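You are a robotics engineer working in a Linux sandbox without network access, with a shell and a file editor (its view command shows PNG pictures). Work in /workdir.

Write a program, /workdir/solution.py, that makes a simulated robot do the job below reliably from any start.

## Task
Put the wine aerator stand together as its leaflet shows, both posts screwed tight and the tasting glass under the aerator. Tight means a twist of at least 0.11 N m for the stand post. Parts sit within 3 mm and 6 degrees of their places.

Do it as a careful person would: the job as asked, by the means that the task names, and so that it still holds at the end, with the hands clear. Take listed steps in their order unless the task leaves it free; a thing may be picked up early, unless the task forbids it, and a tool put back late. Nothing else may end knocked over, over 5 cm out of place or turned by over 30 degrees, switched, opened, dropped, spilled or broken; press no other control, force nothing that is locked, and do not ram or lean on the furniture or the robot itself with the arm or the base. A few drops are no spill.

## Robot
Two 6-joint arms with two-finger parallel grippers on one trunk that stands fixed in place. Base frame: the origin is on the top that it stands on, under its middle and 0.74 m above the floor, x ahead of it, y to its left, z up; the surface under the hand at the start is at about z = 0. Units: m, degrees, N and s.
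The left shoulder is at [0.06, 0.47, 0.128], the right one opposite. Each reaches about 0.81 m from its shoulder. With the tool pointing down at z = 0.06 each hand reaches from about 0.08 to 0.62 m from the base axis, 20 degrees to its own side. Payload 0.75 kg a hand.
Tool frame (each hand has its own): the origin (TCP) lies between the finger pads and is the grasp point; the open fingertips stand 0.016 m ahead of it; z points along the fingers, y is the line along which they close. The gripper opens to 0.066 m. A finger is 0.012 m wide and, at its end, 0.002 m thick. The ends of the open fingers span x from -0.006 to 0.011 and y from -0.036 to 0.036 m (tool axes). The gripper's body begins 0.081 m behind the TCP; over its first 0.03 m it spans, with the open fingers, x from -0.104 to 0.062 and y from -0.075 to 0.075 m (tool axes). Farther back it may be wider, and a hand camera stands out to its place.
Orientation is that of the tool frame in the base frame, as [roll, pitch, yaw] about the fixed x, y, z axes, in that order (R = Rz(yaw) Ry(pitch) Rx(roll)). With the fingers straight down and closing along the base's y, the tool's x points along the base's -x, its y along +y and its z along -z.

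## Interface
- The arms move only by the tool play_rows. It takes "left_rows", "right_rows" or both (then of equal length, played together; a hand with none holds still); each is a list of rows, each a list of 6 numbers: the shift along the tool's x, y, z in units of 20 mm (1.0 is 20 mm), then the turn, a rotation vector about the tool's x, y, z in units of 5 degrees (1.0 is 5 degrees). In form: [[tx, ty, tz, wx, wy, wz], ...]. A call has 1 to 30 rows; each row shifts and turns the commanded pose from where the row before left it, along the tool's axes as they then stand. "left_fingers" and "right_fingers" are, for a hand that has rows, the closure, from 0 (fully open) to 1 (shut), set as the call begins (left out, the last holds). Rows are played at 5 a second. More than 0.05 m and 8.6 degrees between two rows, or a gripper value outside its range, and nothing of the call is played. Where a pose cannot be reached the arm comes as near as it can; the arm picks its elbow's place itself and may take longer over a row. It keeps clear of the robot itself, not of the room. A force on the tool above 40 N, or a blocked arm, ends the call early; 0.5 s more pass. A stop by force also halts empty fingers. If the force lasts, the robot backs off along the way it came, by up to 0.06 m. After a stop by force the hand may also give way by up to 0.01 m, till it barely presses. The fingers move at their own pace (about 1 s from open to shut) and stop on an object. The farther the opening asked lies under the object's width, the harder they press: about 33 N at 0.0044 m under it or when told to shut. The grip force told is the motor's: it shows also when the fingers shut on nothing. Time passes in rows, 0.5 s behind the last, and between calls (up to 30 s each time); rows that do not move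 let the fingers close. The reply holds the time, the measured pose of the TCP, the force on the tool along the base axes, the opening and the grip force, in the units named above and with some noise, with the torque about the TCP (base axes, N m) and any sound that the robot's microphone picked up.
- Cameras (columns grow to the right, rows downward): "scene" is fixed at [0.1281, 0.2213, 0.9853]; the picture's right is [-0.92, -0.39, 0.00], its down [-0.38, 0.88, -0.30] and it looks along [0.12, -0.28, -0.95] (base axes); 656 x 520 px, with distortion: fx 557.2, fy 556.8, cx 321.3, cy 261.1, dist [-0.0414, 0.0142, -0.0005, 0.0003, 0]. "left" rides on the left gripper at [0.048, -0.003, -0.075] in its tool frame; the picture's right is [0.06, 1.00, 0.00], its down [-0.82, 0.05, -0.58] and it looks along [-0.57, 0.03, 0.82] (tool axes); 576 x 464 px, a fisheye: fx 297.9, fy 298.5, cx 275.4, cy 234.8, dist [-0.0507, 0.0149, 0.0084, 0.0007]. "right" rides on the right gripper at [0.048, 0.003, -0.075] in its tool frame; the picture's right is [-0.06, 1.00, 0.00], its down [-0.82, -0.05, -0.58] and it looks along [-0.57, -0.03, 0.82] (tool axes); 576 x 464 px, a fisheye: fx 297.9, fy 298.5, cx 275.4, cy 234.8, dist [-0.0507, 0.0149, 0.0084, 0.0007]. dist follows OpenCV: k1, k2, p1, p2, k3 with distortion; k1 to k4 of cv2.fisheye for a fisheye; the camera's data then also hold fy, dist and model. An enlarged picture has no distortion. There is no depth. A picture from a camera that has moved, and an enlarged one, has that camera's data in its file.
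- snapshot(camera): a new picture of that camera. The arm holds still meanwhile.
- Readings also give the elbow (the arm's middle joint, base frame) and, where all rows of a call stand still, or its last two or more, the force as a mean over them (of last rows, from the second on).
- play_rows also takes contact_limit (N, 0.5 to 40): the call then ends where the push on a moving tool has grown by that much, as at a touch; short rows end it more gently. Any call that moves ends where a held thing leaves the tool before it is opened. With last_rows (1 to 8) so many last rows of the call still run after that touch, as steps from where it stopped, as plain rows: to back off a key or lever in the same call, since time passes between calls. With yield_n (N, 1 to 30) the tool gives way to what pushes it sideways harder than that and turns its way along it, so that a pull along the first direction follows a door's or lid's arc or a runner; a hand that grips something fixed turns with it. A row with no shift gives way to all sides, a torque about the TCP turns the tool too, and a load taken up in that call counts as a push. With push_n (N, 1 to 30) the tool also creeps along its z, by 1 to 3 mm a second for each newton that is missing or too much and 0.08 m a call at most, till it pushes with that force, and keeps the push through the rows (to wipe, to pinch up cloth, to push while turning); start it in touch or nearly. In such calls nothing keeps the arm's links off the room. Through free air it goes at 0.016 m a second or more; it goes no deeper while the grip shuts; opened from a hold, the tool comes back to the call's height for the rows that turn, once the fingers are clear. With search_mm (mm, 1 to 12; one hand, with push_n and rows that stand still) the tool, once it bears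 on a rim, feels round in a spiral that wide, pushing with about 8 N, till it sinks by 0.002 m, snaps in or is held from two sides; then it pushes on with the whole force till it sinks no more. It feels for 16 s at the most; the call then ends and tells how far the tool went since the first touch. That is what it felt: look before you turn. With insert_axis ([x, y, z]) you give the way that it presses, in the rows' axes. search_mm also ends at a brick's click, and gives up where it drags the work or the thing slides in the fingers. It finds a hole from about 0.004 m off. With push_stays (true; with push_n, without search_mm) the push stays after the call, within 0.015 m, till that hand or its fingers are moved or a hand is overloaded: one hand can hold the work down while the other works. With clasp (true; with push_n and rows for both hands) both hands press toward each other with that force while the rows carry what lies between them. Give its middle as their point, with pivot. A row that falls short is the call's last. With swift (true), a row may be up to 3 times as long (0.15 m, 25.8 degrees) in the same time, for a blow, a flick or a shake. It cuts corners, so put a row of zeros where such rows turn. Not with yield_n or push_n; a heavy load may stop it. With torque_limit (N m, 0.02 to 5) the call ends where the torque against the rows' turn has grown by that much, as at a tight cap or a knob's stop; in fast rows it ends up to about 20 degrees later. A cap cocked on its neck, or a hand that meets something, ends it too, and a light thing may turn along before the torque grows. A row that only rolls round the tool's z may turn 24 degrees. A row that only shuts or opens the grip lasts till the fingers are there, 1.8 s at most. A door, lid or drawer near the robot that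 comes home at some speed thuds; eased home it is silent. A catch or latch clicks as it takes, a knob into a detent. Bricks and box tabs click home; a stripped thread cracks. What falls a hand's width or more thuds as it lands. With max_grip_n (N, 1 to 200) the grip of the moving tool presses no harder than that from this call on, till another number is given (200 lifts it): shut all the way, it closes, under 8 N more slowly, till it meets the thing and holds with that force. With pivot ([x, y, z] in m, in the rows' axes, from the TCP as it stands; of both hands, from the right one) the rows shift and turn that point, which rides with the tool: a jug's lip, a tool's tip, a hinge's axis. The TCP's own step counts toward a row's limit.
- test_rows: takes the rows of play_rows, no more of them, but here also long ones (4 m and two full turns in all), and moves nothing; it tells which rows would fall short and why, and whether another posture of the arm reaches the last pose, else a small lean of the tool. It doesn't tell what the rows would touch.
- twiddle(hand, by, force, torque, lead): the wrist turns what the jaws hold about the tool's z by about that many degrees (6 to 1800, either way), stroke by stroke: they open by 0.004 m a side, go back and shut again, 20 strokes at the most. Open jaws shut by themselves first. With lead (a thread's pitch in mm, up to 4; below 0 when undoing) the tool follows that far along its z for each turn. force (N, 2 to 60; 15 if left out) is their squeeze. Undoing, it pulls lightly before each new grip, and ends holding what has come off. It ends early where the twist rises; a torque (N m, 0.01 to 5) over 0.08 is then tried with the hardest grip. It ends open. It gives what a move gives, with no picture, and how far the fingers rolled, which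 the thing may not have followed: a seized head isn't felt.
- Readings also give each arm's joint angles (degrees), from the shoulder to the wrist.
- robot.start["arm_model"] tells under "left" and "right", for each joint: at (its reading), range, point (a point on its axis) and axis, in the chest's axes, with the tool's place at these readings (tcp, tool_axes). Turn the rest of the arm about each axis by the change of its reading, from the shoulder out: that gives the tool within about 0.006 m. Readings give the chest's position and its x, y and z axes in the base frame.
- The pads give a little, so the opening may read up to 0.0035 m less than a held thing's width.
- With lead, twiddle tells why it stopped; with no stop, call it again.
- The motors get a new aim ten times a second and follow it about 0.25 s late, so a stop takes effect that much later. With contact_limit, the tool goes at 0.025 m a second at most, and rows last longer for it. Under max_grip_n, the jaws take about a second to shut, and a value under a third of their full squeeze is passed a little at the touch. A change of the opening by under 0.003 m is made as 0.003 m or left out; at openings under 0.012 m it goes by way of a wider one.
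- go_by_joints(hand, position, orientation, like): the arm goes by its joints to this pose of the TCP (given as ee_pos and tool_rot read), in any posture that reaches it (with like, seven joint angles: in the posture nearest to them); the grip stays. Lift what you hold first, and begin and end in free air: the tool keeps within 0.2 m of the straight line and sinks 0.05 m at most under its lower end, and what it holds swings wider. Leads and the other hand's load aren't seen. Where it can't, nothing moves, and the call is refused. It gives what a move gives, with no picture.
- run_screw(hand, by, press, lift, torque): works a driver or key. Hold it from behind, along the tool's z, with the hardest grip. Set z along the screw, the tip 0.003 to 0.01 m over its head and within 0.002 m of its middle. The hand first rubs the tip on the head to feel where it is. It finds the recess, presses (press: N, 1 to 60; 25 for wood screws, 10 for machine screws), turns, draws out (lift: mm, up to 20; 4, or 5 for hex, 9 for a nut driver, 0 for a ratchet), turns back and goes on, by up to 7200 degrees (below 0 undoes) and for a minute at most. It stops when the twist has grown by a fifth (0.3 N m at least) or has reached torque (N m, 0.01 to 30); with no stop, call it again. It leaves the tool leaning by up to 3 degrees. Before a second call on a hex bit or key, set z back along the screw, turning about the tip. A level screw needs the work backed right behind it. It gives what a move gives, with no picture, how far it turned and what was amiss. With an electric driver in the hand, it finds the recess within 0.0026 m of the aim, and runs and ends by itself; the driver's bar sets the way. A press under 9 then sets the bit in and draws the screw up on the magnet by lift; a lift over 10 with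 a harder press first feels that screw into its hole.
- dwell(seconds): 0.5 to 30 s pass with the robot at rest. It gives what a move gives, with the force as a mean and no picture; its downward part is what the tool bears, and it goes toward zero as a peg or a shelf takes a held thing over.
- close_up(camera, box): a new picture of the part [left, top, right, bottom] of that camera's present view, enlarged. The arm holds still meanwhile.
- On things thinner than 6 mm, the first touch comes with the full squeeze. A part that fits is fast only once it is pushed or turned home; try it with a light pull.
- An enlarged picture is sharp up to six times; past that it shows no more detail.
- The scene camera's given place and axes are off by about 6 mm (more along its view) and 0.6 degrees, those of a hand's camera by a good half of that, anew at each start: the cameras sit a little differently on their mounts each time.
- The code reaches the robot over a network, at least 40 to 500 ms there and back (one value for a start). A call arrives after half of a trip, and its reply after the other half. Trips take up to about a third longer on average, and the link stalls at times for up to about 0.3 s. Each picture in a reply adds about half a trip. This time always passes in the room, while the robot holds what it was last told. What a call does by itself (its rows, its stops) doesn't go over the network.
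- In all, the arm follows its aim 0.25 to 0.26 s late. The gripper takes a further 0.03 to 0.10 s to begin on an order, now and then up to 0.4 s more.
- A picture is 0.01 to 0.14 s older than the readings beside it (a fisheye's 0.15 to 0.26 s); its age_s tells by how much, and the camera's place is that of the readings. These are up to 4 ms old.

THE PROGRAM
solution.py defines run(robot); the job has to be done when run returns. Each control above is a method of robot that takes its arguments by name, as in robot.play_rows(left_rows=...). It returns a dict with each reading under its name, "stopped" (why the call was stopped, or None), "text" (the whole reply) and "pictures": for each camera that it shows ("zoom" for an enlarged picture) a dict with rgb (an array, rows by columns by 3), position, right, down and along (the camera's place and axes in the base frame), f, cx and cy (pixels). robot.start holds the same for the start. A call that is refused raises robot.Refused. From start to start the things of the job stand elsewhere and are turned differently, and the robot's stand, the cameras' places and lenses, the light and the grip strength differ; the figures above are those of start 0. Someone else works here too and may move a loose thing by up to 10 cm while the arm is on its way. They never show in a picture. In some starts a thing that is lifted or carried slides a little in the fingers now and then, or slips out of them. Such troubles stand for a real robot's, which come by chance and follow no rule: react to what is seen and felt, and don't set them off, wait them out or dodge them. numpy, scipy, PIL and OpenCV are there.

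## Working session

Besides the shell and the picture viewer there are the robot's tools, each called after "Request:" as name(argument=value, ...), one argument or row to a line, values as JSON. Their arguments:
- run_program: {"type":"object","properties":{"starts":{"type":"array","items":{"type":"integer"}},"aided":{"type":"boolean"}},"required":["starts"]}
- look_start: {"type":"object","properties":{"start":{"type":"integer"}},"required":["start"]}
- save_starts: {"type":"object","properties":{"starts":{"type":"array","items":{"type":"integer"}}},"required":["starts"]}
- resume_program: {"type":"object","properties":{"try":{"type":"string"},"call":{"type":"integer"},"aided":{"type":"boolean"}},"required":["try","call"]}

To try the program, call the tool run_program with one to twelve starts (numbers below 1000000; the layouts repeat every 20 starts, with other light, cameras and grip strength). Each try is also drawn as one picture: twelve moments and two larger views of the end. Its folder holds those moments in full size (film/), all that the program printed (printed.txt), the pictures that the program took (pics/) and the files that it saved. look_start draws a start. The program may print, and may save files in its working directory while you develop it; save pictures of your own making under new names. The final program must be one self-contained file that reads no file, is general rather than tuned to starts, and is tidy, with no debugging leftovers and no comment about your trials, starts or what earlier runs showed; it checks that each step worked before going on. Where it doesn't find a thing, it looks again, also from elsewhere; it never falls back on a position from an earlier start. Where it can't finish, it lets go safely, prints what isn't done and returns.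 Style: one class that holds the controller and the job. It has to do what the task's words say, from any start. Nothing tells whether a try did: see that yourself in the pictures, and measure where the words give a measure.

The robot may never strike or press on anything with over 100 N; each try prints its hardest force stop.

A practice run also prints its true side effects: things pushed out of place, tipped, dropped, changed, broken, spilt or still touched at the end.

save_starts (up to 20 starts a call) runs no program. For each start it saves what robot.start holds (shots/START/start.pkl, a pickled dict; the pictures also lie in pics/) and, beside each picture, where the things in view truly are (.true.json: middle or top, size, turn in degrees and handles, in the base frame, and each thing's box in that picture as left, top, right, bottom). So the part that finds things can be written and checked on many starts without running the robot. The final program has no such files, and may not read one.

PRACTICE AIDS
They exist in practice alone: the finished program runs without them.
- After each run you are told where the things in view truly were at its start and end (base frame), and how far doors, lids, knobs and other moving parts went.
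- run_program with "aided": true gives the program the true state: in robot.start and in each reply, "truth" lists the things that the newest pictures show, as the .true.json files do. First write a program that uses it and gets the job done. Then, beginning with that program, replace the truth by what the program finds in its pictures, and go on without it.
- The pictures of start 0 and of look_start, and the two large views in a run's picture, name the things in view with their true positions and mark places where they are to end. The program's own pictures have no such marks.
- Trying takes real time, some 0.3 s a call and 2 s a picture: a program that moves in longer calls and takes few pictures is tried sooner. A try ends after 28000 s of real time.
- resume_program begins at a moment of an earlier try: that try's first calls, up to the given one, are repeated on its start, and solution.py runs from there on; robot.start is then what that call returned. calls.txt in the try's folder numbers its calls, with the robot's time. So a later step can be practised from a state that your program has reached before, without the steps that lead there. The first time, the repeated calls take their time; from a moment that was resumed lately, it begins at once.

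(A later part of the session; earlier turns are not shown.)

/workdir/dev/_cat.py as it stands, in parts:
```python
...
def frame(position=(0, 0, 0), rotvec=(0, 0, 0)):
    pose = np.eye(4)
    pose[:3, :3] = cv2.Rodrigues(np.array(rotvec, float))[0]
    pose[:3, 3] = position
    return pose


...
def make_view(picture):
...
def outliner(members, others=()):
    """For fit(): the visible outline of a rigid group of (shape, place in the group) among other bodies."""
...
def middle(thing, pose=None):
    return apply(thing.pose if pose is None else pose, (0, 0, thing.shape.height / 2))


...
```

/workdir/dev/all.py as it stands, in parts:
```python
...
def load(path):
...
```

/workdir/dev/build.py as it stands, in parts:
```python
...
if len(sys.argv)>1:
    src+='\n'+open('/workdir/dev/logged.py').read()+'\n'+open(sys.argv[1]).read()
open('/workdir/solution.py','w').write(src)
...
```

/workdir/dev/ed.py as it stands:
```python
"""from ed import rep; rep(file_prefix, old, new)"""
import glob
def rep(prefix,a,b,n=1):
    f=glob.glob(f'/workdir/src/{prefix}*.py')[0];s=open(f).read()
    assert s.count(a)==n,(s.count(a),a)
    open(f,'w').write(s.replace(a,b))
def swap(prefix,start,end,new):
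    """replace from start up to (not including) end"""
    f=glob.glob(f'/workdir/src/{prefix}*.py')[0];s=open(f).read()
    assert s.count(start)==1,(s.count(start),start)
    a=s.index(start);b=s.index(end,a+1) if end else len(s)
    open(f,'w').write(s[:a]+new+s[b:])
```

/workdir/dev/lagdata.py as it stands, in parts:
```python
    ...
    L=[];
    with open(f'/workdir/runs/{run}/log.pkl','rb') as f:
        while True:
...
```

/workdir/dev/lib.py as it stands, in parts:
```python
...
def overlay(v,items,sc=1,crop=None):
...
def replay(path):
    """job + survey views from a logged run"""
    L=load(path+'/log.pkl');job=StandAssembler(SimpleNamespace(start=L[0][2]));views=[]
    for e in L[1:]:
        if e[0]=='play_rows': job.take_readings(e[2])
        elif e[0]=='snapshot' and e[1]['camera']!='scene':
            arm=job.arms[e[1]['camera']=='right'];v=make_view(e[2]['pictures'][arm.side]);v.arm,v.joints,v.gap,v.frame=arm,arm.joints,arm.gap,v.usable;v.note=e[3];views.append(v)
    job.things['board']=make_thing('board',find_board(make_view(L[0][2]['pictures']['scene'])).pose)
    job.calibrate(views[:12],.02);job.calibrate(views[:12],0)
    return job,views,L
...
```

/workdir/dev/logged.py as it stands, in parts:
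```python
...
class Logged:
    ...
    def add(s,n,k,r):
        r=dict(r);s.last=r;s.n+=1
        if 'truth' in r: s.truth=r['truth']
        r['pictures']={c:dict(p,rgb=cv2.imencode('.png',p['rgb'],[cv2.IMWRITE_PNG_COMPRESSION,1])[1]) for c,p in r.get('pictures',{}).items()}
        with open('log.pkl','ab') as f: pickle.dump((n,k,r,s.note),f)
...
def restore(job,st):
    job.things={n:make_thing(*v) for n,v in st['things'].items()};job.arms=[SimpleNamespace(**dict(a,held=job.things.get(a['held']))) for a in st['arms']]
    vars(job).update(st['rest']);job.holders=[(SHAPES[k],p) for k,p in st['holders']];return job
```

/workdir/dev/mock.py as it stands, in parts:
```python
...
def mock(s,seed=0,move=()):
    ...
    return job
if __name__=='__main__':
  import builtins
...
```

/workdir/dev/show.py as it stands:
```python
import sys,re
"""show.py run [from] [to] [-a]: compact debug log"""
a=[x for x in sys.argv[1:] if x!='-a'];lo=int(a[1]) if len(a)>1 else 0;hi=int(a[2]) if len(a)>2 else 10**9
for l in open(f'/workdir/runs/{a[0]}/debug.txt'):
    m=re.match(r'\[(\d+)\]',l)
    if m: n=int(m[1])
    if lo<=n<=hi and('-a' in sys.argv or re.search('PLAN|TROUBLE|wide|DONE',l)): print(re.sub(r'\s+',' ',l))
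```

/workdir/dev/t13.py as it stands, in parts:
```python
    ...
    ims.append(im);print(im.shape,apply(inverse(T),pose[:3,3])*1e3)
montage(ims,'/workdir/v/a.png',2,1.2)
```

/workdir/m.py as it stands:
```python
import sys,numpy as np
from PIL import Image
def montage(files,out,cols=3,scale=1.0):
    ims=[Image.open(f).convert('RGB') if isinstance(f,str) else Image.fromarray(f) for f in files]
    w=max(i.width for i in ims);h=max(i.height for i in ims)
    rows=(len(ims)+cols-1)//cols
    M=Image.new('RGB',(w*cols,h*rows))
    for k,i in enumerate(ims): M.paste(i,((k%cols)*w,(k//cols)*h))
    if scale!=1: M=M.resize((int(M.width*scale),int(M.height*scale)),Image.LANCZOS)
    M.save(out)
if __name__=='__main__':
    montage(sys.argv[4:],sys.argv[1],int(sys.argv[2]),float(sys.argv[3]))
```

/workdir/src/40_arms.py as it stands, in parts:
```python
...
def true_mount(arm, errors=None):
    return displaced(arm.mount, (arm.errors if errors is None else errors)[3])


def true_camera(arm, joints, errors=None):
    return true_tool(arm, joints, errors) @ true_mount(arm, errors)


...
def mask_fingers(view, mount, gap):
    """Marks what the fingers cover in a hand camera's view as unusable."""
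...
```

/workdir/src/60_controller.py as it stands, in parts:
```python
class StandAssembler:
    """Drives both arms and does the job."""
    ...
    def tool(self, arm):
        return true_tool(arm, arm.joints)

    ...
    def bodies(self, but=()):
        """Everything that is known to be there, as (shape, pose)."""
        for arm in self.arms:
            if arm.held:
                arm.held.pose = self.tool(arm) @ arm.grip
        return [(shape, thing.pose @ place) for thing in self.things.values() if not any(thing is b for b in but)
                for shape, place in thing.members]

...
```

Request:
run_program(
  starts=[0,1,5,8,9,11,12,16],
  aided=true,
)

```text
start 0: the program ran to its end; ended at 939 s after 628 calls; force stops 0; side effects: none; picture: runs/021_start0/film.png
truly, at the start (base frame, m): steel drip dish middle [0.23, 0.171, 0.018], turned -107.0 degrees; stemless tasting glass middle [0.191, 0.051, 0.046], turned 41.0 degrees; oak bridge middle [0.429, -0.23, 0.026], turned -90.0 degrees; wine aerator middle [0.275, -0.249, 0.03], turned -178.0 degrees; sediment strainer middle [0.204, -0.301, 0.023], turned 33.0 degrees; stand post middle [0.414, 0.17, 0.084], turned -90.0 degrees; stand post middle [0.414, 0.255, 0.084], turned -90.0 degrees; slate stand base middle [0.324, 0.0, 0.024], turned -90.0 degrees; aerator stand work board middle [0.344, 0.0, 0.031], turned -90.0 degrees; aerator stand leaflet middle [0.632, -0.013, 0.133], turned -90.0 degrees
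truly, at the end (base frame, m): steel drip dish middle [0.324, -0.001, 0.029], turned -92.0 degrees; stemless tasting glass middle [0.324, 0.001, 0.061], turned 30.0 degrees; oak bridge middle [0.323, -0.001, 0.167], turned -91.0 degrees; wine aerator middle [0.323, 0.0, 0.166], turned -5.0 degrees; sediment strainer middle [0.323, 0.001, 0.207], turned 62.0 degrees; stand post middle [0.324, 0.061, 0.1], turned -125.0 degrees; stand post middle [0.322, -0.063, 0.1], turned -125.0 degrees
Not done: []

start 1: the program ran to its end; ended at 907 s after 598 calls; force stops 0; side effects: none; picture: runs/021_start1/film.png
truly, at the start (base frame, m): steel drip dish middle [0.184, 0.067, 0.018], turned -57.0 degrees; stemless tasting glass middle [0.12, 0.227, 0.028], turned 80.0 degrees; oak bridge middle [0.429, -0.23, 0.026], turned -90.0 degrees; wine aerator middle [0.213, -0.111, 0.053], turned 159.0 degrees; sediment strainer middle [0.252, -0.258, 0.023], turned 121.0 degrees; stand post middle [0.414, 0.17, 0.084], turned -90.0 degrees; stand post middle [0.414, 0.255, 0.084], turned -90.0 degrees; slate stand base middle [0.324, 0.0, 0.024], turned -90.0 degrees; aerator stand work board middle [0.344, 0.0, 0.031], turned -90.0 degrees; aerator stand leaflet middle [0.625, 0.054, 0.133], turned -90.0 degrees
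truly, at the end (base frame, m): steel drip dish middle [0.323, -0.003, 0.029], turned -80.0 degrees; stemless tasting glass middle [0.324, -0.003, 0.061], turned -131.0 degrees; oak bridge middle [0.324, -0.003, 0.167], turned -92.0 degrees; wine aerator middle [0.324, -0.002, 0.166], turned 177.0 degrees; sediment strainer middle [0.323, -0.001, 0.207], turned 169.0 degrees; stand post middle [0.325, 0.059, 0.1], turned -152.0 degrees; stand post middle [0.322, -0.065, 0.1], turned -123.0 degrees; sealed tea tin middle [0.154, 0.645, 0.011], turned -90.0 degrees
Not done: []

start 5: the program ran to its end; ended at 571 s after 352 calls; force stops 0; side effects: aerator post is still touched; picture: runs/021_start5/film.png
truly, at the start (base frame, m): steel drip dish middle [0.186, 0.228, 0.018], turned 7.0 degrees; stemless tasting glass middle [0.279, 0.176, 0.046], turned -130.0 degrees; oak bridge middle [0.429, -0.23, 0.026], turned -90.0 degrees; wine aerator middle [0.193, 0.115, 0.053], turned -173.0 degrees; sediment strainer middle [0.245, -0.25, 0.023], turned 16.0 degrees; stand post middle [0.414, 0.17, 0.084], turned -90.0 degrees; stand post middle [0.414, 0.255, 0.084], turned -90.0 degrees; slate stand base middle [0.324, 0.0, 0.024], turned -90.0 degrees; aerator stand work board middle [0.344, 0.0, 0.031], turned -90.0 degrees; aerator stand leaflet middle [0.632, -0.012, 0.133], turned -89.0 degrees
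truly, at the end (base frame, m): steel drip dish middle [0.191, 0.23, 0.018], turned 6.0 degrees; stemless tasting glass middle [0.275, 0.175, 0.046], turned -123.0 degrees; oak bridge middle [0.43, -0.229, 0.026], turned -90.0 degrees; wine aerator middle [0.199, 0.118, 0.053], turned -173.0 degrees; sediment strainer middle [0.246, -0.249, 0.023], turned 16.0 degrees; stand post middle [0.264, 0.328, 0.103], turned -3.0 degrees; stand post middle [0.288, 0.036, 0.113], turned -143.0 degrees; aerator stand work board middle [0.346, 0.001, 0.031], turned -90.0 degrees; slate stand base middle [0.3, 0.277, 0.024], turned 126.0 degrees; aerator stand leaflet middle [0.632, -0.012, 0.133], turned -89.0 degrees
Not done: ['first post', 'second post', 'dish', 'glass', 'bridge', 'aerator', 'strainer']
[189] TROUBLE the first post does not go into its seat
[194] TROUBLE the post cannot be made out in the fingers
[253] TROUBLE the post cannot be made out in the fingers
[258] TROUBLE the post cannot be made out in the fingers
[263] TROUBLE the post cannot be made out in the fingers
[268] TROUBLE the post cannot be made out in the fingers

start 8: the program ran to its end; ended at 805 s after 517 calls; force stops 0; side effects: none; picture: runs/021_start8/film.png
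truly, at the start (base frame, m): steel drip dish middle [0.177, 0.141, 0.018], turned -160.0 degrees; stemless tasting glass middle [0.185, 0.246, 0.046], turned 113.0 degrees; oak bridge middle [0.429, -0.23, 0.026], turned -90.0 degrees; wine aerator middle [0.188, -0.061, 0.053], turned 9.0 degrees; sediment strainer middle [0.197, -0.268, 0.023], turned 160.0 degrees; stand post middle [0.414, 0.17, 0.084], turned -90.0 degrees; stand post middle [0.414, 0.255, 0.084], turned -90.0 degrees; slate stand base middle [0.324, 0.0, 0.024], turned -90.0 degrees; aerator stand work board middle [0.344, 0.0, 0.031], turned -90.0 degrees; aerator stand leaflet middle [0.622, -0.033, 0.133], turned -90.0 degrees
truly, at the end (base frame, m): steel drip dish middle [0.32, 0.001, 0.029], turned -105.0 degrees; stemless tasting glass middle [0.321, 0.002, 0.061], turned 113.0 degrees; oak bridge middle [0.32, 0.002, 0.167], turned -91.0 degrees; wine aerator middle [0.32, 0.001, 0.166], turned -1.0 degrees; sediment strainer middle [0.32, 0.001, 0.207], turned 151.0 degrees; stand post middle [0.321, 0.064, 0.1], turned -110.0 degrees; stand post middle [0.32, -0.06, 0.1], turned -142.0 degrees
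Not done: []

start 9: the program ran to its end; ended at 1971 s after 1259 calls; force stops 0; side effects: aerator funnel is still touched; picture: runs/021_start9/film.png
truly, at the start (base frame, m): steel drip dish middle [0.125, -0.046, 0.017], turned -47.0 degrees; stemless tasting glass middle [0.135, 0.233, 0.046], turned -79.0 degrees; oak bridge middle [0.379, -0.23, 0.026], turned -90.0 degrees; wine aerator middle [0.234, -0.17, 0.055], turned -90.0 degrees; sediment strainer middle [0.198, -0.266, 0.023], turned -29.0 degrees; stand post middle [0.364, 0.17, 0.084], turned -90.0 degrees; stand post middle [0.364, 0.255, 0.084], turned -90.0 degrees; slate stand base middle [0.274, 0.0, 0.024], turned -90.0 degrees; aerator stand work board middle [0.294, 0.0, 0.031], turned -90.0 degrees; aerator stand leaflet middle [0.583, -0.029, 0.133], turned -92.0 degrees
truly, at the end (base frame, m): steel drip dish middle [0.273, -0.001, 0.029], turned 63.0 degrees; stemless tasting glass middle [0.272, -0.003, 0.061], turned -63.0 degrees; oak bridge middle [0.273, -0.002, 0.167], turned -91.0 degrees; wine aerator middle [0.234, -0.156, 0.132], turned -7.0 degrees; sediment strainer middle [0.198, -0.266, 0.023], turned -29.0 degrees; stand post middle [0.274, 0.06, 0.1], turned -105.0 degrees; stand post middle [0.272, -0.064, 0.1], turned -135.0 degrees; slate stand base middle [0.273, -0.002, 0.024], turned -91.0 degrees; aerator stand work board middle [0.294, 0.0, 0.031], turned -90.0 degrees; aerator stand leaflet middle [0.583, -0.029, 0.133], turned -92.0 degrees; sealed tea tin middle [0.104, 0.645, 0.011], turned -90.0 degrees; gift crate work board middle [0.349, -0.171, -0.229], turned -90.0 degrees
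Not done: ['aerator', 'strainer']
[540] TROUBLE the base is not where it was
[618] TROUBLE the base is not where it was
[663] TROUBLE the base is not where it was
[712] TROUBLE the base is not where it was
[749] TROUBLE the right arm was stopped: stopped in row 13 (right hand): the held thing left the tool; the com[807] TROUBLE the base is not where it was

start 11: the program ran to its end; ended at 1097 s after 699 calls; force stops 0; side effects: none; picture: runs/021_start11/film.png
truly, at the start (base frame, m): steel drip dish middle [0.225, 0.149, 0.018], turned 99.0 degrees; stemless tasting glass middle [0.217, -0.014, 0.046], turned -81.0 degrees; oak bridge middle [0.429, -0.23, 0.026], turned -90.0 degrees; wine aerator middle [0.191, -0.262, 0.053], turned 23.0 degrees; sediment strainer middle [0.171, -0.14, 0.021], turned -18.0 degrees; stand post middle [0.414, 0.17, 0.084], turned -90.0 degrees; stand post middle [0.414, 0.255, 0.084], turned -90.0 degrees; slate stand base middle [0.324, 0.0, 0.024], turned -90.0 degrees; aerator stand work board middle [0.344, 0.0, 0.031], turned -90.0 degrees; aerator stand leaflet middle [0.631, 0.001, 0.133], turned -88.0 degrees
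truly, at the end (base frame, m): steel drip dish middle [0.323, 0.001, 0.029], turned 106.0 degrees; stemless tasting glass middle [0.323, 0.002, 0.061], turned -121.0 degrees; oak bridge middle [0.323, 0.002, 0.167], turned -90.0 degrees; wine aerator middle [0.324, 0.002, 0.166], turned 39.0 degrees; sediment strainer middle [0.324, 0.003, 0.207], turned -124.0 degrees; stand post middle [0.322, 0.064, 0.1], turned -110.0 degrees; stand post middle [0.323, -0.06, 0.1], turned -142.0 degrees
Not done: []
[374] TROUBLE the glass is not where it was

start 12: the program ran to its end; ended at 1315 s after 858 calls; force stops 0; side effects: none; picture: runs/021_start12/film.png
truly, at the start (base frame, m): steel drip dish middle [0.262, 0.133, 0.018], turned 71.0 degrees; stemless tasting glass middle [0.248, 0.236, 0.046], turned 103.0 degrees; oak bridge middle [0.429, -0.28, 0.026], turned -90.0 degrees; wine aerator middle [0.192, -0.025, 0.053], turned -169.0 degrees; sediment strainer middle [0.281, -0.306, 0.023], turned -105.0 degrees; stand post middle [0.414, 0.12, 0.084], turned -90.0 degrees; stand post middle [0.414, 0.205, 0.084], turned -90.0 degrees; slate stand base middle [0.324, -0.05, 0.024], turned -90.0 degrees; aerator stand work board middle [0.344, -0.05, 0.031], turned -90.0 degrees; aerator stand leaflet middle [0.635, -0.01, 0.133], turned -90.0 degrees
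truly, at the end (base frame, m): steel drip dish middle [0.324, -0.044, 0.029], turned 71.0 degrees; stemless tasting glass middle [0.323, -0.043, 0.061], turned -23.0 degrees; oak bridge middle [0.323, -0.045, 0.167], turned -89.0 degrees; wine aerator middle [0.323, -0.045, 0.166], turned -166.0 degrees; sediment strainer middle [0.324, -0.045, 0.207], turned -84.0 degrees; stand post middle [0.322, 0.018, 0.1], turned -89.0 degrees; stand post middle [0.325, -0.106, 0.1], turned 178.0 degrees; sealed tea tin middle [0.154, 0.595, 0.011], turned -90.0 degrees; chocolate carton middle [0.034, 0.595, 0.01], turned -90.0 degrees
Not done: []
[426] TROUBLE the right arm was stopped: stopped in row 9 (right hand): the held thing left the tool; the comm

start 16: the program ran to its end; ended at 1232 s after 804 calls; force stops 1, the hardest at 40 N; side effects: none; picture: runs/021_start16/film.png
truly, at the start (base frame, m): steel drip dish middle [0.184, 0.183, 0.018], turned 177.0 degrees; stemless tasting glass middle [0.087, 0.035, 0.027], turned 89.0 degrees; oak bridge middle [0.379, -0.23, 0.026], turned -90.0 degrees; wine aerator middle [0.142, -0.117, 0.053], turned -38.0 degrees; sediment strainer middle [0.187, -0.259, 0.023], turned -90.0 degrees; stand post middle [0.364, 0.17, 0.084], turned -90.0 degrees; stand post middle [0.364, 0.255, 0.084], turned -90.0 degrees; slate stand base middle [0.274, 0.0, 0.024], turned -90.0 degrees; aerator stand work board middle [0.294, 0.0, 0.031], turned -90.0 degrees; aerator stand leaflet middle [0.582, -0.016, 0.133], turned -92.0 degrees
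truly, at the end (base frame, m): steel drip dish middle [0.272, 0.001, 0.029], turned -175.0 degrees; stemless tasting glass middle [0.272, 0.001, 0.061], turned 126.0 degrees; oak bridge middle [0.271, 0.0, 0.167], turned -90.0 degrees; wine aerator middle [0.271, 0.0, 0.166], turned -39.0 degrees; sediment strainer middle [0.272, 0.001, 0.207], turned -84.0 degrees; stand post middle [0.271, 0.063, 0.1], turned -101.0 degrees; stand post middle [0.272, -0.061, 0.1], turned -129.0 degrees
Not done: []
[405] TROUBLE the right arm was stopped: stopped in row 2 (right hand): the force on the tool passed its limit[605] TROUBLE the base is not where it was
```

```bash
cd /workdir
python3 dev/show.py 021_start5 39 260 -a | grep -v " line" | cut -c1-110 | tail -n +10 | head -120
```

```text
[39] SEAT first post [ 90.36 232.92 -15.88] 0.0 0.84 
[39] PLAN first post L 20.0 1.61 True 
[43] track post 0.6 225 [ 0.31 0.22 -0.12 0. 0. 0. ] 
[48] at grasp [ 0.06 0.29 -0.51 -0.11 0.04 0.08] 
[49] gap 0.0207 
[52] held 1 0.39 179 [-1.5 0.27 0.98 -0.17 -0.92 0.06] 
[56] stand 0.38 122 [0. 0.03 0. 0. 0. 0.12] 
[56] held 1 0.36 179 [ 0.07 -0.1 -0.12 0.08 0.11 -0.03] 
[59] stand 0.38 122 [ 0.05 0.17 0. -0. -0. -0.03] 
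[59] held 1 0.38 180 [ 1.4 0.59 -0.46 -0.32 0.75 0.11] 
[76] lower 16.2 [ 1.16 -1.55 18.99] 
[77] lower 13.5 [ 0.99 -1.55 18.99] 
[80] stand 0.39 119 [ 0.09 -0.31 0. -0. -0. -0.18] 
[80] held 1 0.37 177 [-2.06 -0.42 0.31 0.17 -0.69 -0.05] 
[97] lower 16.4 [ 1.12 -2. 19.34] 
[98] lower 13.6 [ 1.96 -3. 19.31] 
[101] stand 0.4 121 [-0.03 0.01 0. -0. -0. -0.07] 
[101] held 1 0.36 180 [-0.66 -0.01 -0.12 0.04 -0.26 -0.02] 
[118] lower 16.6 [ 0.23 -0.29 19.47] 
[119] lower 13.8 [ 2.16 -3.1 19.42] 
[122] stand 0.4 122 [-0.02 -0.21 0. -0. -0. -0.02] 
[122] held 1 0.35 177 [-0.76 -0.32 0.02 0.2 -0.34 -0.07] 
[135] lower 16.3 [ 1.24 -1.03 19.26] 
[136] lower 13.5 [ 2.42 -3.27 19.15] 
[139] stand 0.4 122 [ 0.07 0.14 0. -0. -0. -0.06] 
[139] held 1 0.36 177 [ 0.12 -0.39 0.1 0.21 -0.23 -0.07] 
[156] lower 16.3 [-0.15 -0.55 19.12] 
[157] lower 13.5 [-0.06 -0.7 19.15] 
[160] stand 0.4 124 [-0.47 -0.65 0. -0. -0. -0.33] 
[160] held 1 0.37 176 [-1.27 -0.85 -0.21 0.47 -0.38 -0.15] 
[165] lower 16.5 [ 0.59 -1.02 19.37] 
[166] lower 13.7 [ 1.45 -2.87 19.41] 
[169] stand 0.4 126 [-0.14 0.34 0. -0. -0. -0.07] 
[169] held 1 0.36 174 [-0.54 0.53 0.17 -0.28 -0.64 0.08] 
[178] lower 16.6 [-0.35 0.14 19.52] 
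[179] lower 13.8 [ 1.04 -1.9 19.1 ] 
[182] stand 0.4 128 [-0.07 -0.27 0. 0. 0. 0.09] 
[182] held 1 0.36 171 [-2.34 0.21 1.03 -0.21 -1.65 0.08] 
[187] lower 16.1 [ 0.19 -0.52 19.07] 
[188] lower 13.4 [ 2.22 -2.71 18.83] 
[189] TROUBLE the first post does not go into its seat 
[194] held 1 0.0697 144 [ 2.16 0.23 -1.09 -0.14 2.03 0.05] 
[194] held 4 0.0704 150 [10.07 -0.16 -3.59 0.11 7.52 -0.05] 
[194] TROUBLE the post cannot be made out in the fingers 
[236] track aerator 0.6 1124 [5.76 2.59 0.25 0. 0. 0. ] 
[236] track base 0.0001 1176 [ 0.02 -0.05 -0. -0. -0. -0. ] 
[236] track block 0.62 652 [ 1.3 0.99 -0. 0. -0. -0.3 ] 
[236] track bridge 0.63 1010 [ 0.45 0.42 0.55 0. -0. -0.22] 
[236] track dish 0.52 789 [ 4.71 1.56 -0.4 0. 0. 0. ] 
[236] track glass 0.4 1067 [4.45 1.66 0.57 0. 0. 0. ] 
[236] track post 0.55 741 [ 3.91 -0.24 0.35 0. 0. 0. ] 
[236] track strainer 0.56 1136 [0.4 0.97 0.27 0. 0. 0. ] 
[236] SEAT first post [ 67.07 -20.23 -16.15] 0.0 -41.31 
[236] PLAN first post L 0.0 1.86 True 
[240] track post 0.46 224 [-0.29 0.43 -0.11 0. 0. 0. ] 
[245] at grasp [ 0.83 -0.13 1.09 -0.04 -0.13 0.13] 
[246] gap 0.0211 
[249] held 1 0.56 102 [-2.86 -1.22 0.72 0.69 -1.45 0.01] 
[253] stand 0.0202 174 [-0.94 -0.78 0. -0. -0. 0.22] 
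[253] stand wide 0.34 161 [-12.74 5.23 0. 0. 0. -5.71] 
[253] held 1 0.0724 148 [ 3.37 -0.38 -0.18 0.08 1.94 -0. ] 
[253] held 4 0.13 139 [-21.89 0.5 -4.19 -0.2 -8.86 -0.03] 
[253] TROUBLE the post cannot be made out in the fingers 
[258] held 1 0.0375 154 [ 4.72 -0.03 0.09 -0.04 1.37 0. ] 
[258] held 4 0.1 135 [-21.34 0.25 -5.66 -0.11 -9.08 -0.02] 
[258] TROUBLE the post cannot be made out in the fingers 
```

```bash
cd /workdir; cat > dev/at.py <<'E'
"""helpers to rebuild a job and its views at a logged call"""
from lib import *
exec(open('/workdir/dev/logged.py').read())
class Run:
    def __init__(s,run):
        s.raw=[];s.states={}
        with open(f'/workdir/runs/{run}/log.pkl','rb') as f:
            while True:
                try: s.raw.append(pickle.load(f))
                except EOFError: break
        with open(f'/workdir/runs/{run}/states.pkl','rb') as f:
            while True:
                try: n,st=pickle.load(f);s.states[n]=st
                except EOFError: break
    def reply(s,i):
        r=dict(s.raw[i][2]);r['pictures']={c:dict(p,rgb=cv2.imdecode(p['rgb'],1)) for c,p in r['pictures'].items()};return r
    def job(s,i):
        """state after call i was processed"""
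        return restore(StandAssembler(SimpleNamespace(start=s.reply(0))),pickle.loads(pickle.dumps(s.states[min(i,max(s.states))])))
    def shots(s,a=0,b=10**9): return [i for i,e in enumerate(s.raw) if e[0]=='snapshot' and a<=i<=b]
    def view(s,i,job):
        side=s.raw[i][1]['camera'];arm=job.arms[side=='right'];v=make_view(s.reply(i)['pictures'][side]);v.arm,v.joints,v.gap,v.frame=arm,arm.joints,arm.gap,v.usable
        v.pose,v.usable=true_camera(arm,v.joints),v.frame.copy();mask_fingers(v,true_mount(arm),v.gap);return v
    def truth(s,i): return [(t['name'].split()[-1],np.array(t['centre']),t.get('tilt')) for t in s.raw[i][2].get('truth',[])]
    def draw(s,i,sc=1.5,crop=None,only=None):
        job=s.job(i);v=s.view(i,job);job.bodies()
        return overlay(v,[(outliner(t.members,job.bodies(but=[t])),t.pose) for n,t in job.things.items() if not only or n in only],sc,crop)
if __name__=='__main__':
    R=Run(sys.argv[1]);ims=[]
    for n in map(int,sys.argv[2:]):
        i=R.shots(0,n)[-1];ims.append(R.draw(i,1.3));print(i,[(k,c,t) for k,c,t in R.truth(i) if k in('post','base')])
    montage(ims,'/workdir/v/a.png',2,1)
E
export OMP_NUM_THREADS=1; cd dev; np_=3; python3 at.py 021_start5 52 59 182 194
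```

```text
51 [('post', array([0.42, 0.17, 0.1 ]), 1), ('post', array([0.41, 0.26, 0.08]), 0), ('base', array([0.32, 0.  , 0.02]), 0)]
58 [('post', array([ 0.32, -0.07,  0.1 ]), 2), ('post', array([0.41, 0.26, 0.08]), 0), ('base', array([0.32, 0.  , 0.02]), 0)]
181 [('post', array([ 0.32, -0.06,  0.1 ]), 1), ('post', array([0.41, 0.26, 0.08]), 0), ('base', array([ 0.32, -0.  ,  0.02]), 0)]
193 [('post', array([0.29, 0.29, 0.15]), 94), ('post', array([0.41, 0.26, 0.08]), 0), ('base', array([0.33, 0.21, 0.11]), 94)]
```

View /workdir/v/a.png

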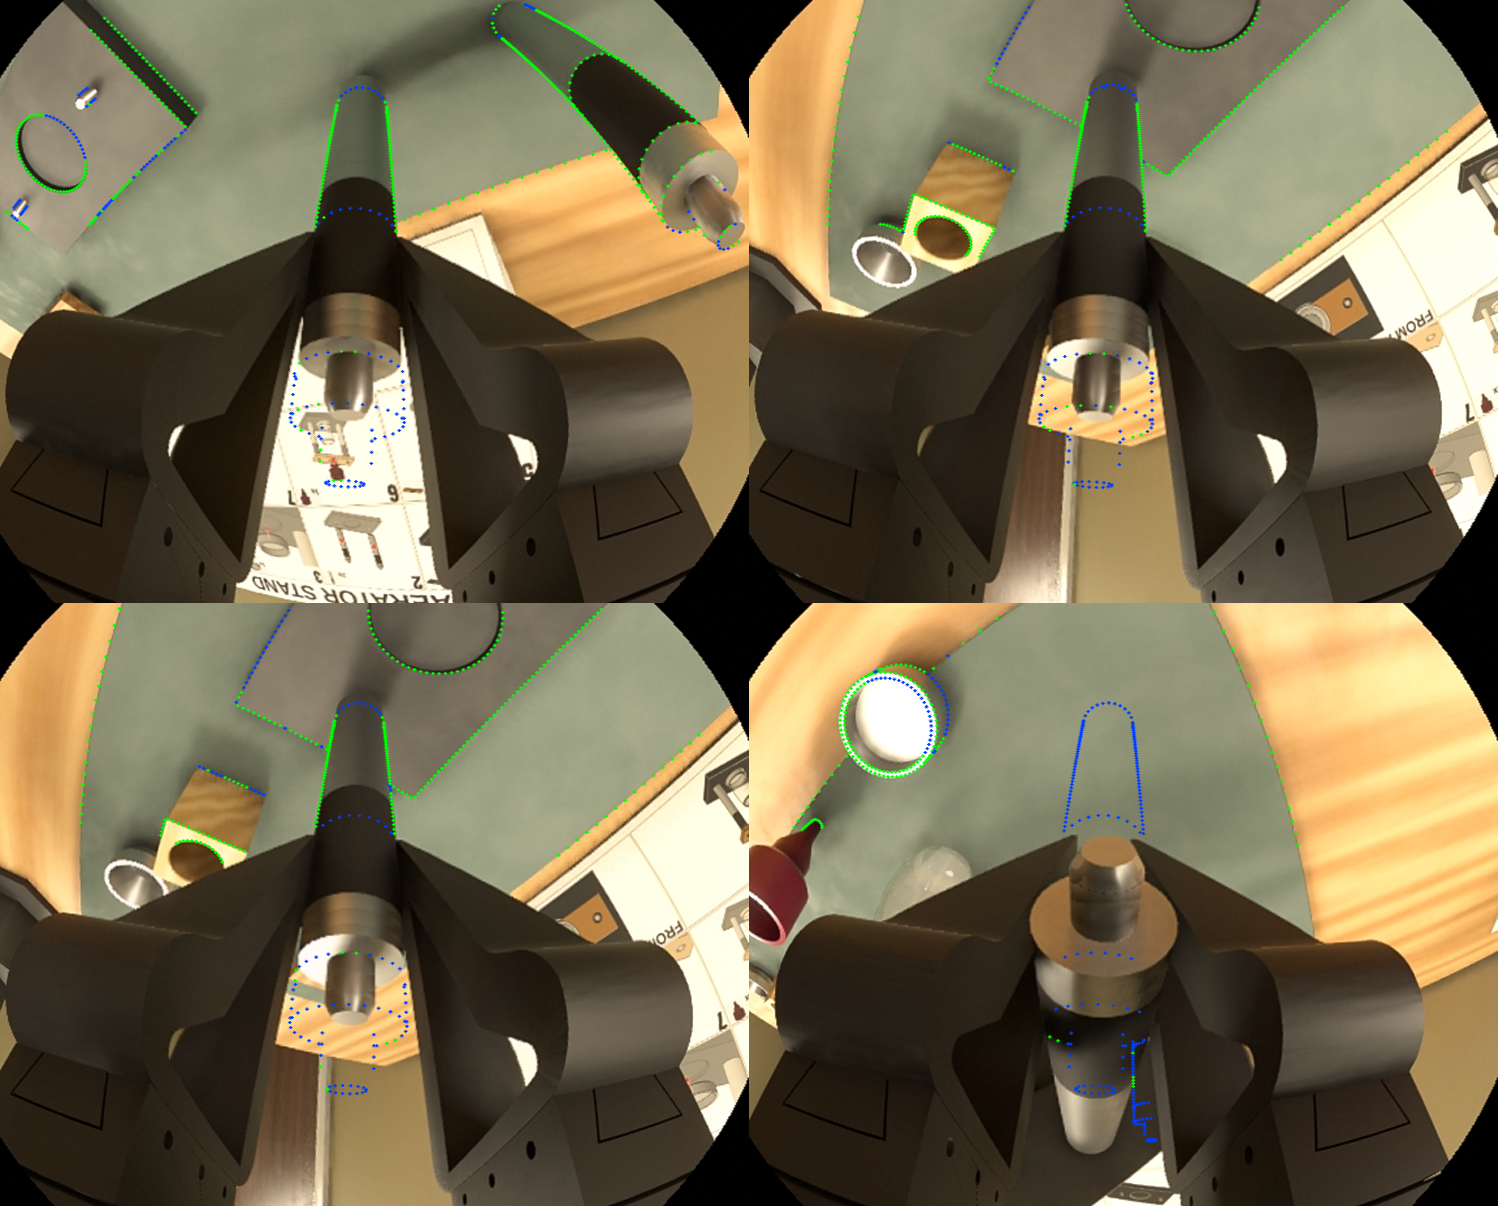

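```bash
cd /workdir/dev; export OMP_NUM_THREADS=1; python3 - <<'E'
from at import *
np.set_printoptions(precision=1)
R=Run('021_start5')
print(R.raw[51][2]['truth'][0])
for i in R.shots(40,195):
    j=R.job(i);a=j.arms[0]
    print(i,[(k,c*1e3,t) for k,c,t in R.truth(i) if k in('post','base') and c[1]<.2], 'model',middle(a.held,j.tool(a)@a.grip)*1e3 if a.held else '')
for i in range(176,193):
    r=R.raw[i][2]
    if R.raw[i][0]=='play_rows':print(i,r['left_ee_pos'],r['left_ft_force'],r['left_finger_gap'],r['stopped'],r.get('sound'),r['text'][-60:] if 'ound' in r['text'] else '')
E
```

```text
{'name': 'steel drip dish', 'centre': [0.186, 0.228, 0.018], 'size': [0.058, 0.058, 0.016], 'yaw': 7.0, 'tilt': 0, 'foot_top_z': [0.01, 0.026]}
42 [('post', array([414., 170.,  84.]), 0), ('base', array([324.,   0.,  24.]), 0)] model 
51 [('post', array([416., 171.,  96.]), 1), ('base', array([324.,   0.,  24.]), 0)] model [427.6 164.8 111.4]
55 [('post', array([324., -64., 110.]), 2), ('base', array([324.,   0.,  24.]), 0)] model [333.  -69.8 126.3]
58 [('post', array([324., -65., 105.]), 2), ('base', array([324.,   0.,  24.]), 0)] model [333.2 -70.4 121.4]
79 [('post', array([324., -63., 104.]), 0), ('base', array([324.,   0.,  24.]), 0)] model [332.4 -68.  120.3]
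100 [('post', array([323., -63., 108.]), 0), ('base', array([324.,   0.,  24.]), 0)] model [331.9 -68.4 125.2]
121 [('post', array([323., -62., 106.]), 0), ('base', array([324.,  -1.,  24.]), 0)] model [332. -68. 123.]
138 [('post', array([323., -63., 103.]), 1), ('base', array([324.,  -1.,  24.]), 0)] model [332.4 -68.4 119.6]
159 [('post', array([323., -63., 103.]), 0), ('base', array([323.,  -1.,  24.]), 0)] model [331.7 -68.6 120.5]
168 [('post', array([322., -63., 103.]), 0), ('base', array([323.,  -1.,  24.]), 0)] model [331.2 -68.  120.2]
181 [('post', array([322., -62., 103.]), 1), ('base', array([323.,  -1.,  24.]), 0)] model [330.2 -67.6 119.8]
193 [] model [266.1 310.3  98.7]
176 [0.3309, -0.0459, 0.1479] [6.8, -10.5, 6.3] 0.0207 None None 
177 [0.3308, -0.0461, 0.1482] [-4.0, 9.4, 1.0] 0.0207 None None 
178 [0.3317, -0.0474, 0.1476] [2.7, -5.6, 12.0] 0.0207 None None 
179 [0.3307, -0.046, 0.1484] [-6.0, 11.8, -5.1] 0.0207 None None 
180 [0.3307, -0.046, 0.1484] [-5.8, 11.6, -4.0] 0.0207 None None 
182 [0.3309, -0.047, 0.149] [-6.4, 12.0, -5.3] 0.0207 None None 
183 [0.3318, -0.0476, 0.1489] [1.1, -3.5, 2.7] 0.0207 None None 
184 [0.3319, -0.0477, 0.1485] [6.8, -12.4, 0.9] 0.0207 None None 
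185 [0.3318, -0.0473, 0.1485] [0.6, 0.6, -0.9] 0.0207 None None 
186 [0.332, -0.0476, 0.1488] [-6.6, 13.4, -2.5] 0.0207 None None 
187 [0.3332, -0.0488, 0.1483] [4.8, -9.7, 10.4] 0.0207 None None 
188 [0.3317, -0.0468, 0.1556] [-7.7, 13.0, -6.3] 0.0207 None None 
189 [0.3317, -0.0468, 0.1556] [-7.3, 12.4, -4.5] 0.0207 None None 
190 [0.3292, 0.2471, 0.2112] [2.8, 0.3, 27.0] 0.0207 None None 
191 [0.2528, 0.3223, 0.126] [-0.6, 1.8, 4.5] 0.0136 None None 
192 [0.2527, 0.3223, 0.1259] [-1.1, 2.1, 3.6] 0.0136 None None 
```

```bash
cd /workdir; export OMP_NUM_THREADS=1; python3 dev/show.py 021_start9 505 541 -a | grep -v " line" | cut -c1-110; python3 dev/show.py 021_start16 390 425 -a | cut -c1-170;  python3 dev/show.py 021_start16 590 606 -a | cut -c1-110; cd dev; python3 - <<'E'
from at import *
R=Run('021_start9');ims=[R.draw(R.shots(0,n)[-1],1.2) for n in(535,540)]
R=Run('021_start16');ims+=[R.draw(R.shots(0,n)[-1],1.2) for n in(404,605)]
montage(ims,'/workdir/v/a.png',2,1)
E
```

```text
[505] at grasp [-0.41 -0.27 0.35 0.13 0.05 -0.37] 
[506] gap 0.053 
[509] held 1 0.59 169 [ 0.24 -0.03 -0.11 -0.06 -0.07 0.03] 
[513] stand 0.46 135 [ 0.1 -0.2 0. -0. -0. 0.1] 
[513] track bridge 0.69 79 [-0.07 0.59 0. -0. 0. -0.08] 
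[513] held 1 0.59 169 [ 0.69 0.16 0.41 -0.12 0.19 0.04] 
[516] stand 0.65 90 [ 0.72 0.49 0. -0. -0. 0.61] 
[516] track bridge 0.52 63 [-1.01 -0.46 0. -0. 0. -0.47] 
[516] held 1 0.6 169 [-0.11 -0.08 0.1 0.06 -0.04 -0.02] 
[525] lower 25.4 [ 0.3 0.65 23.53] 
[526] lower 22.6 [ 0.33 0.35 20.53] 
[527] lower 19.8 [ 0.06 -0.26 17.62] 
[528] lower 16.9 [ 0.29 0.38 15.84] 
[529] lower 14.1 [ 1.14 -0.62 12.31] 
[530] lower 11.2 [ 1.28 -0.09 9.52] 
[531] lower 8.4 [-0.06 -0.95 6.11] 
[532] lower 5.5 [0.5 0.15 6.15] 
[533] lower 2.7 [ 0.57 -0.06 0.84] 
[534] lower -0.2 [0.91 0.28 1.15] 
[535] lower -3.0 [1.42 1.72 0.9 ] 
[537] stand 0.0 0 [0. 0. 0. 0. 0. 0.] 
[537] stand wide 0.72 44 [21.39 -1.03 0. 0. 0. -0.44] 
[537] track bridge 0.0215 60 [ 0.06 -0.07 0. -0. 0. -0.05] 
[537] held 1 0.68 139 [ 0.79 -0.06 -0.24 0.04 0.83 -0.02] 
[537] SEAT aerator [-19.94 2.11 0.78] 0.45 0.39 
[540] stand 0.0653 93 [-0.09 -0.02 0. -0. -0. 0.01] 
[540] stand wide 0.18 71 [-5.46 10.21 0. -0. -0. 2.43] 
[540] TROUBLE the base is not where it was 
[394] track glass 0.29 135 [ 4.23 0.52 -2.24 -2.82 -1.69 -0.19] 
[394] SEAT glass [ -13.12 -284.1 3.75] 74.52 -41.19 
[394] SEAT glass [ -13.12 -284.1 3.75] 74.52 -41.19 
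[394] PLAN glass R 0.0 2.65 True 
[399] track glass 0.42 146 [-4.54 1.46 3.41 4.85 3.49 2.17] 
[405] TROUBLE the right arm was stopped: stopped in row 2 (right hand): the force on the tool passed its limit at 40 N (the readings are from after the stop); the command
[409] SEAT glass [ -17.66 -282.66 7.16] 80.47 -31.39 
[409] PLAN glass R 20.0 3.52 (array([ 0.27, -0.32, 0.01]), np.float64(0.0)) 
[414] track glass 0.48 136 [-1.74 1.2 1.1 1.57 1.14 0.73] 
[417] at grasp [-0.1 -0.05 -0.61 0.22 -0. -0.14] 
[418] gap 0.055 
[421] held 1 0.43 89 [-0.2 0.14 -2.08 1. -0.39 0.34] 
[425] held 1 0.42 101 [ 0.67 -0.15 0.96 0.59 1.32 0.19] 
[590] line [ 0.94 0.32 33.74] 
[591] line [ 0.87 -0.22 31.45] 
[592] lower 28.6 [ 0.31 0.51 27.35] 
[593] lower 25.7 [ 0.16 0.45 24.56] 
[594] lower 22.8 [ 0.74 -0.15 24.65] 
[595] lower 20.0 [ 0.87 0.35 19.75] 
[596] lower 17.1 [ 1.17 -0.26 19.05] 
[597] lower 14.2 [ 2.31 0.02 15.04] 
[598] lower 11.4 [ 2.33 0.53 11.54] 
[599] lower 8.5 [2.34 0.34 9.54] 
[600] lower 5.6 [2.04 0.5 6.05] 
[601] lower 2.7 [2.25 0.73 2.84] 
[602] lower -0.1 [2.29 0.09 0.85] 
[603] lower -3.0 [ 2.32 -0.26 0.86] 
[605] stand 0.0 0 [0. 0. 0. 0. 0. 0.] 
[605] stand wide 0.11 54 [-15.88 1.64 0. 0. 0. -17.22] 
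[605] TROUBLE the base is not where it was 
```

View /workdir/v/a.png

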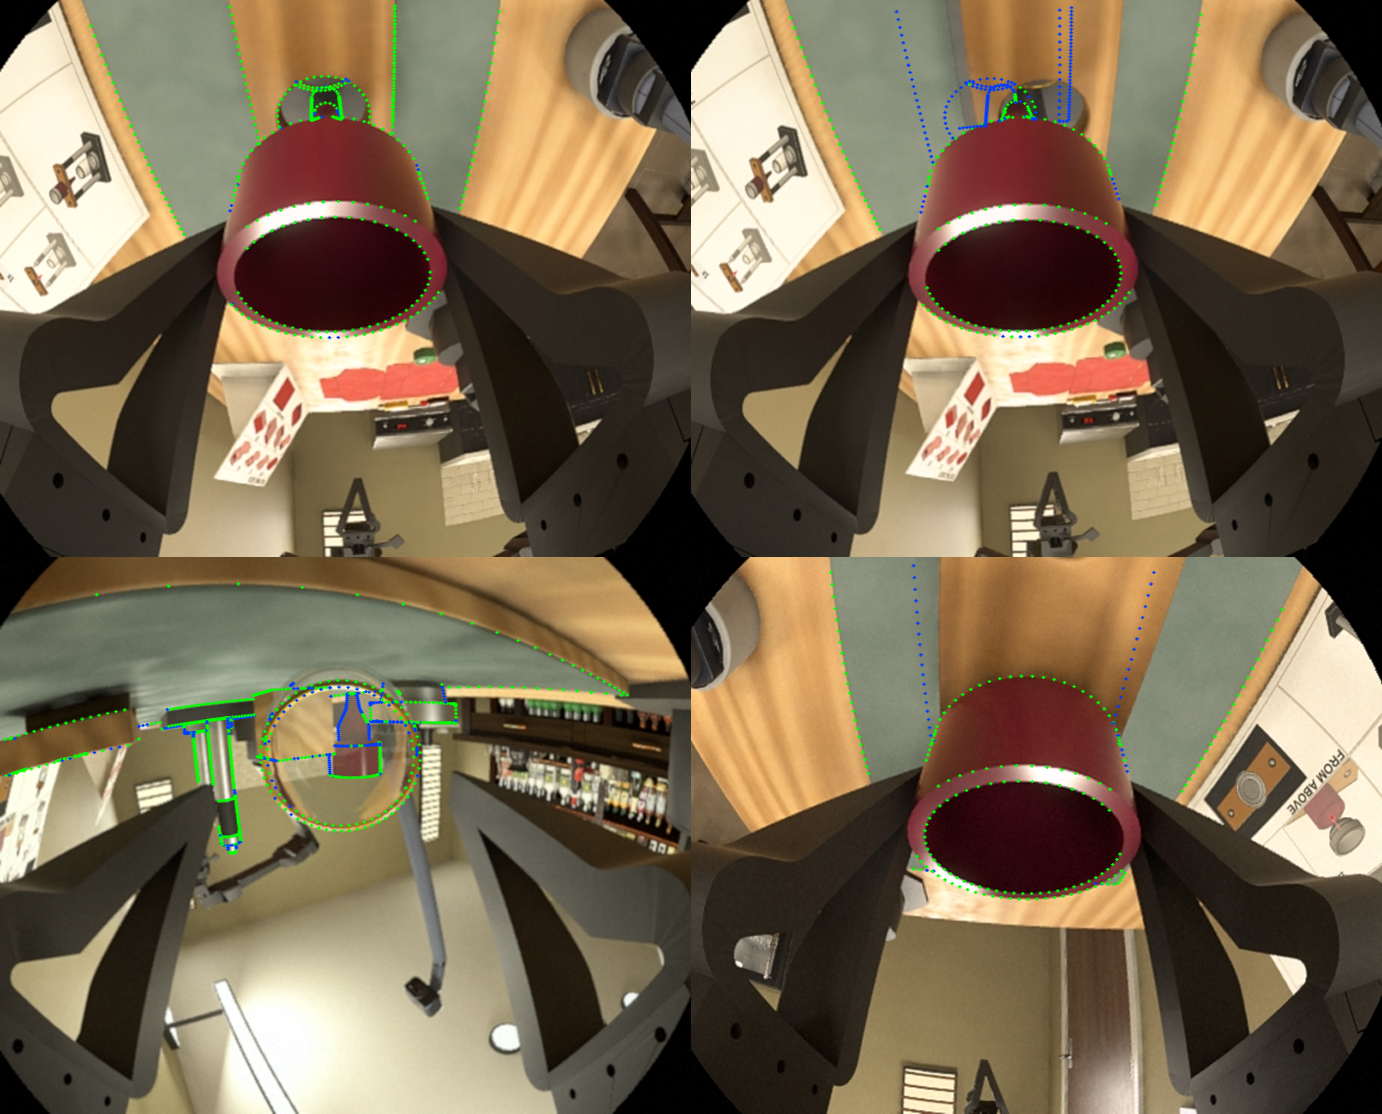

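```bash
cd /workdir/dev; export OMP_NUM_THREADS=1; cat > events.py <<'E'
"""events.py runs...: slides (truth vs tool), drops, moved things, from aided logs"""
from at import *
np.set_printoptions(precision=0)
KEY={'dish':'dish','glass':'glass','bridge':'bridge','aerator':'aerator','strainer':'strainer','post':'post','base':'base'}
for run in sys.argv[1:]:
    R=Run(run);last={};out=[];prev=None;touched=set()
    for i,e in enumerate(R.raw):
        st=R.states.get(i) or R.states[max(R.states)]
        held=[(a['side'],a['held']) for a in st['arms'] if a['held']]
        for _,n in held: touched.add(n.split()[-1])
        if e[2].get('stopped'): out.append(f"[{i}] STOP {held} {e[2]['stopped'][11:60]} z={e[2][[k for k in e[1] if k.endswith('rows')][0][:-5]+'_ee_pos'][2]:.3f}")
        if e[2].get('sound') or 'microphone' in e[2].get('text','') : out.append(f"[{i}] SOUND {e[2].get('sound')}")
        if e[0]!='snapshot' and i: continue
        for k,c,t in R.truth(i):
            if k in KEY and k!='post':
                if k in last and k not in touched and np.linalg.norm(c-last[k][1])>.012: out.append(f'[{last[k][0]}-{i}] MOVED {k} {(c-last[k][1])*1e3}')
                last[k]=i,c
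                if not any(n.endswith(k) for _,n in held): touched.discard(k)
        if held and i:
            job=R.job(i);a=job.arms[held[0][0]=='right'];m=middle(a.held,job.tool(a)@a.grip)
            cs=[c for k,c,t in R.truth(i) if k==a.held.kind]
            if cs:
                d=min((c-m for c in cs),key=np.linalg.norm)*1e3
                if prev is None or prev[0]!=held or np.linalg.norm(d-prev[1])>4:
                    if abs(d[2])>4: out.append(f'[{i}] OFF {held} {d}')
                prev=held,d
        else: prev=None
    print(run,*out[:14],sep='\n   ')
E
python3 events.py 021_start{0,1,5,8} > /tmp/o1 & python3 events.py 021_start{9,11,12,16}; wait; cat /tmp/o1; python3 show.py 021_start16 | cut -c1-100;  python3 show.py 021_start12 | cut -c1-100
```

```text
021_start9
   [748] STOP [('right', 'aerator')] row 13 (right hand): the held thing left the tool z=0.153
   [1259] OFF [('right', 'aerator')] [ 1. 11. 12.]
021_start11
   [368-373] MOVED glass [ 3. 62.  0.]
021_start12
   [425] STOP [('right', 'dish')] row 9 (right hand): the held thing left the tool; z=0.181
021_start16
   [404] STOP [] row 2 (right hand): the force on the tool passed  z=0.036
021_start0
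021_start1
   [387] OFF [('left', 'glass')] [-5.  0. -5.]
021_start5
   [51] OFF [('left', 'first post')] [-12.   6. -15.]
   [181-193] MOVED base [ 11. 215.  90.]
   [193] OFF [('left', 'first post')] [ 20. -17.  56.]
   [193-200] MOVED base [-21.  58. -90.]
   [248-252] MOVED base [-13.   5.   0.]
021_start8
[39] PLAN first post L 20.0 1.57 True 
[178] PLAN second post L 0.0 1.5 True 
[314] PLAN dish L 0.0 2.17 True 
[359] PLAN glass R 100.0 5.63 (array([ 0.25, -0.29, 0.03]), np.float64(78.0)) 
[394] PLAN glass R 0.0 2.65 True 
[405] TROUBLE the right arm was stopped: stopped in row 2 (right hand): the force on the tool passed
[409] PLAN glass R 20.0 3.52 (array([ 0.27, -0.32, 0.01]), np.float64(0.0)) 
[435] PLAN glass R 0.0 1.71 True 
[469] PLAN bridge R 10.0 1.55 True 
[519] PLAN aerator L 20.0 1.63 True 
[559] stand wide 0.73 41 [-11.58 -0.58 0. 0. 0. -0.59] 
[575] stand wide 0.3 73 [ 7.18 -0.76 0. -0. -0. 3.44] 
[605] stand wide 0.11 54 [-15.88 1.64 0. 0. 0. -17.22] 
[605] TROUBLE the base is not where it was 
[635] PLAN aerator L 20.0 1.63 True 
[685] PLAN aerator R 20.0 1.74 True 
[723] stand wide 0.66 39 [-3.45 0.74 0. 0. 0. -1.21] 
[758] PLAN strainer R 10.0 2.31 True 
[39] PLAN first post L 30.0 1.68 True 
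[171] PLAN second post L 10.0 1.52 True 
[403] PLAN dish R 20.0 3.82 (array([ 0.43, -0.15, 0.01]), np.float64(0.0)) 
[426] TROUBLE the right arm was stopped: stopped in row 9 (right hand): the held thing left the tool
[468] PLAN dish R 20.0 3.96 (array([ 0.43, -0.15, 0.01]), np.float64(0.0)) 
[499] PLAN dish R 0.0 2.19 True 
[533] PLAN glass L 40.0 3.61 (array([ 0.43, -0.11, 0.01]), np.float64(0.0)) 
[566] PLAN glass R 0.0 1.71 True 
[608] PLAN bridge R 0.0 1.53 True 
[648] PLAN aerator R 10.0 1.56 True 
[690] stand wide 0.52 89 [16.2 -8.53 0. -0. -0. -0.6 ] 
[693] stand wide 0.39 89 [-22.93 -3.85 0. 0. 0. 0.26] 
[714] stand wide 0.44 86 [16.19 9.52 0. -0. -0. -0.44] 
[736] stand wide 0.48 67 [-17.65 0.72 0. 0. 0. 0.9 ] 
[739] stand wide 0.64 146 [14.93 5.74 0. -0. -0. -0.54] 
[768] stand wide 0.5 77 [-8.55 -2.83 0. -0. -0. -1.05] 
[802] PLAN strainer R 10.0 2.27 True 
```

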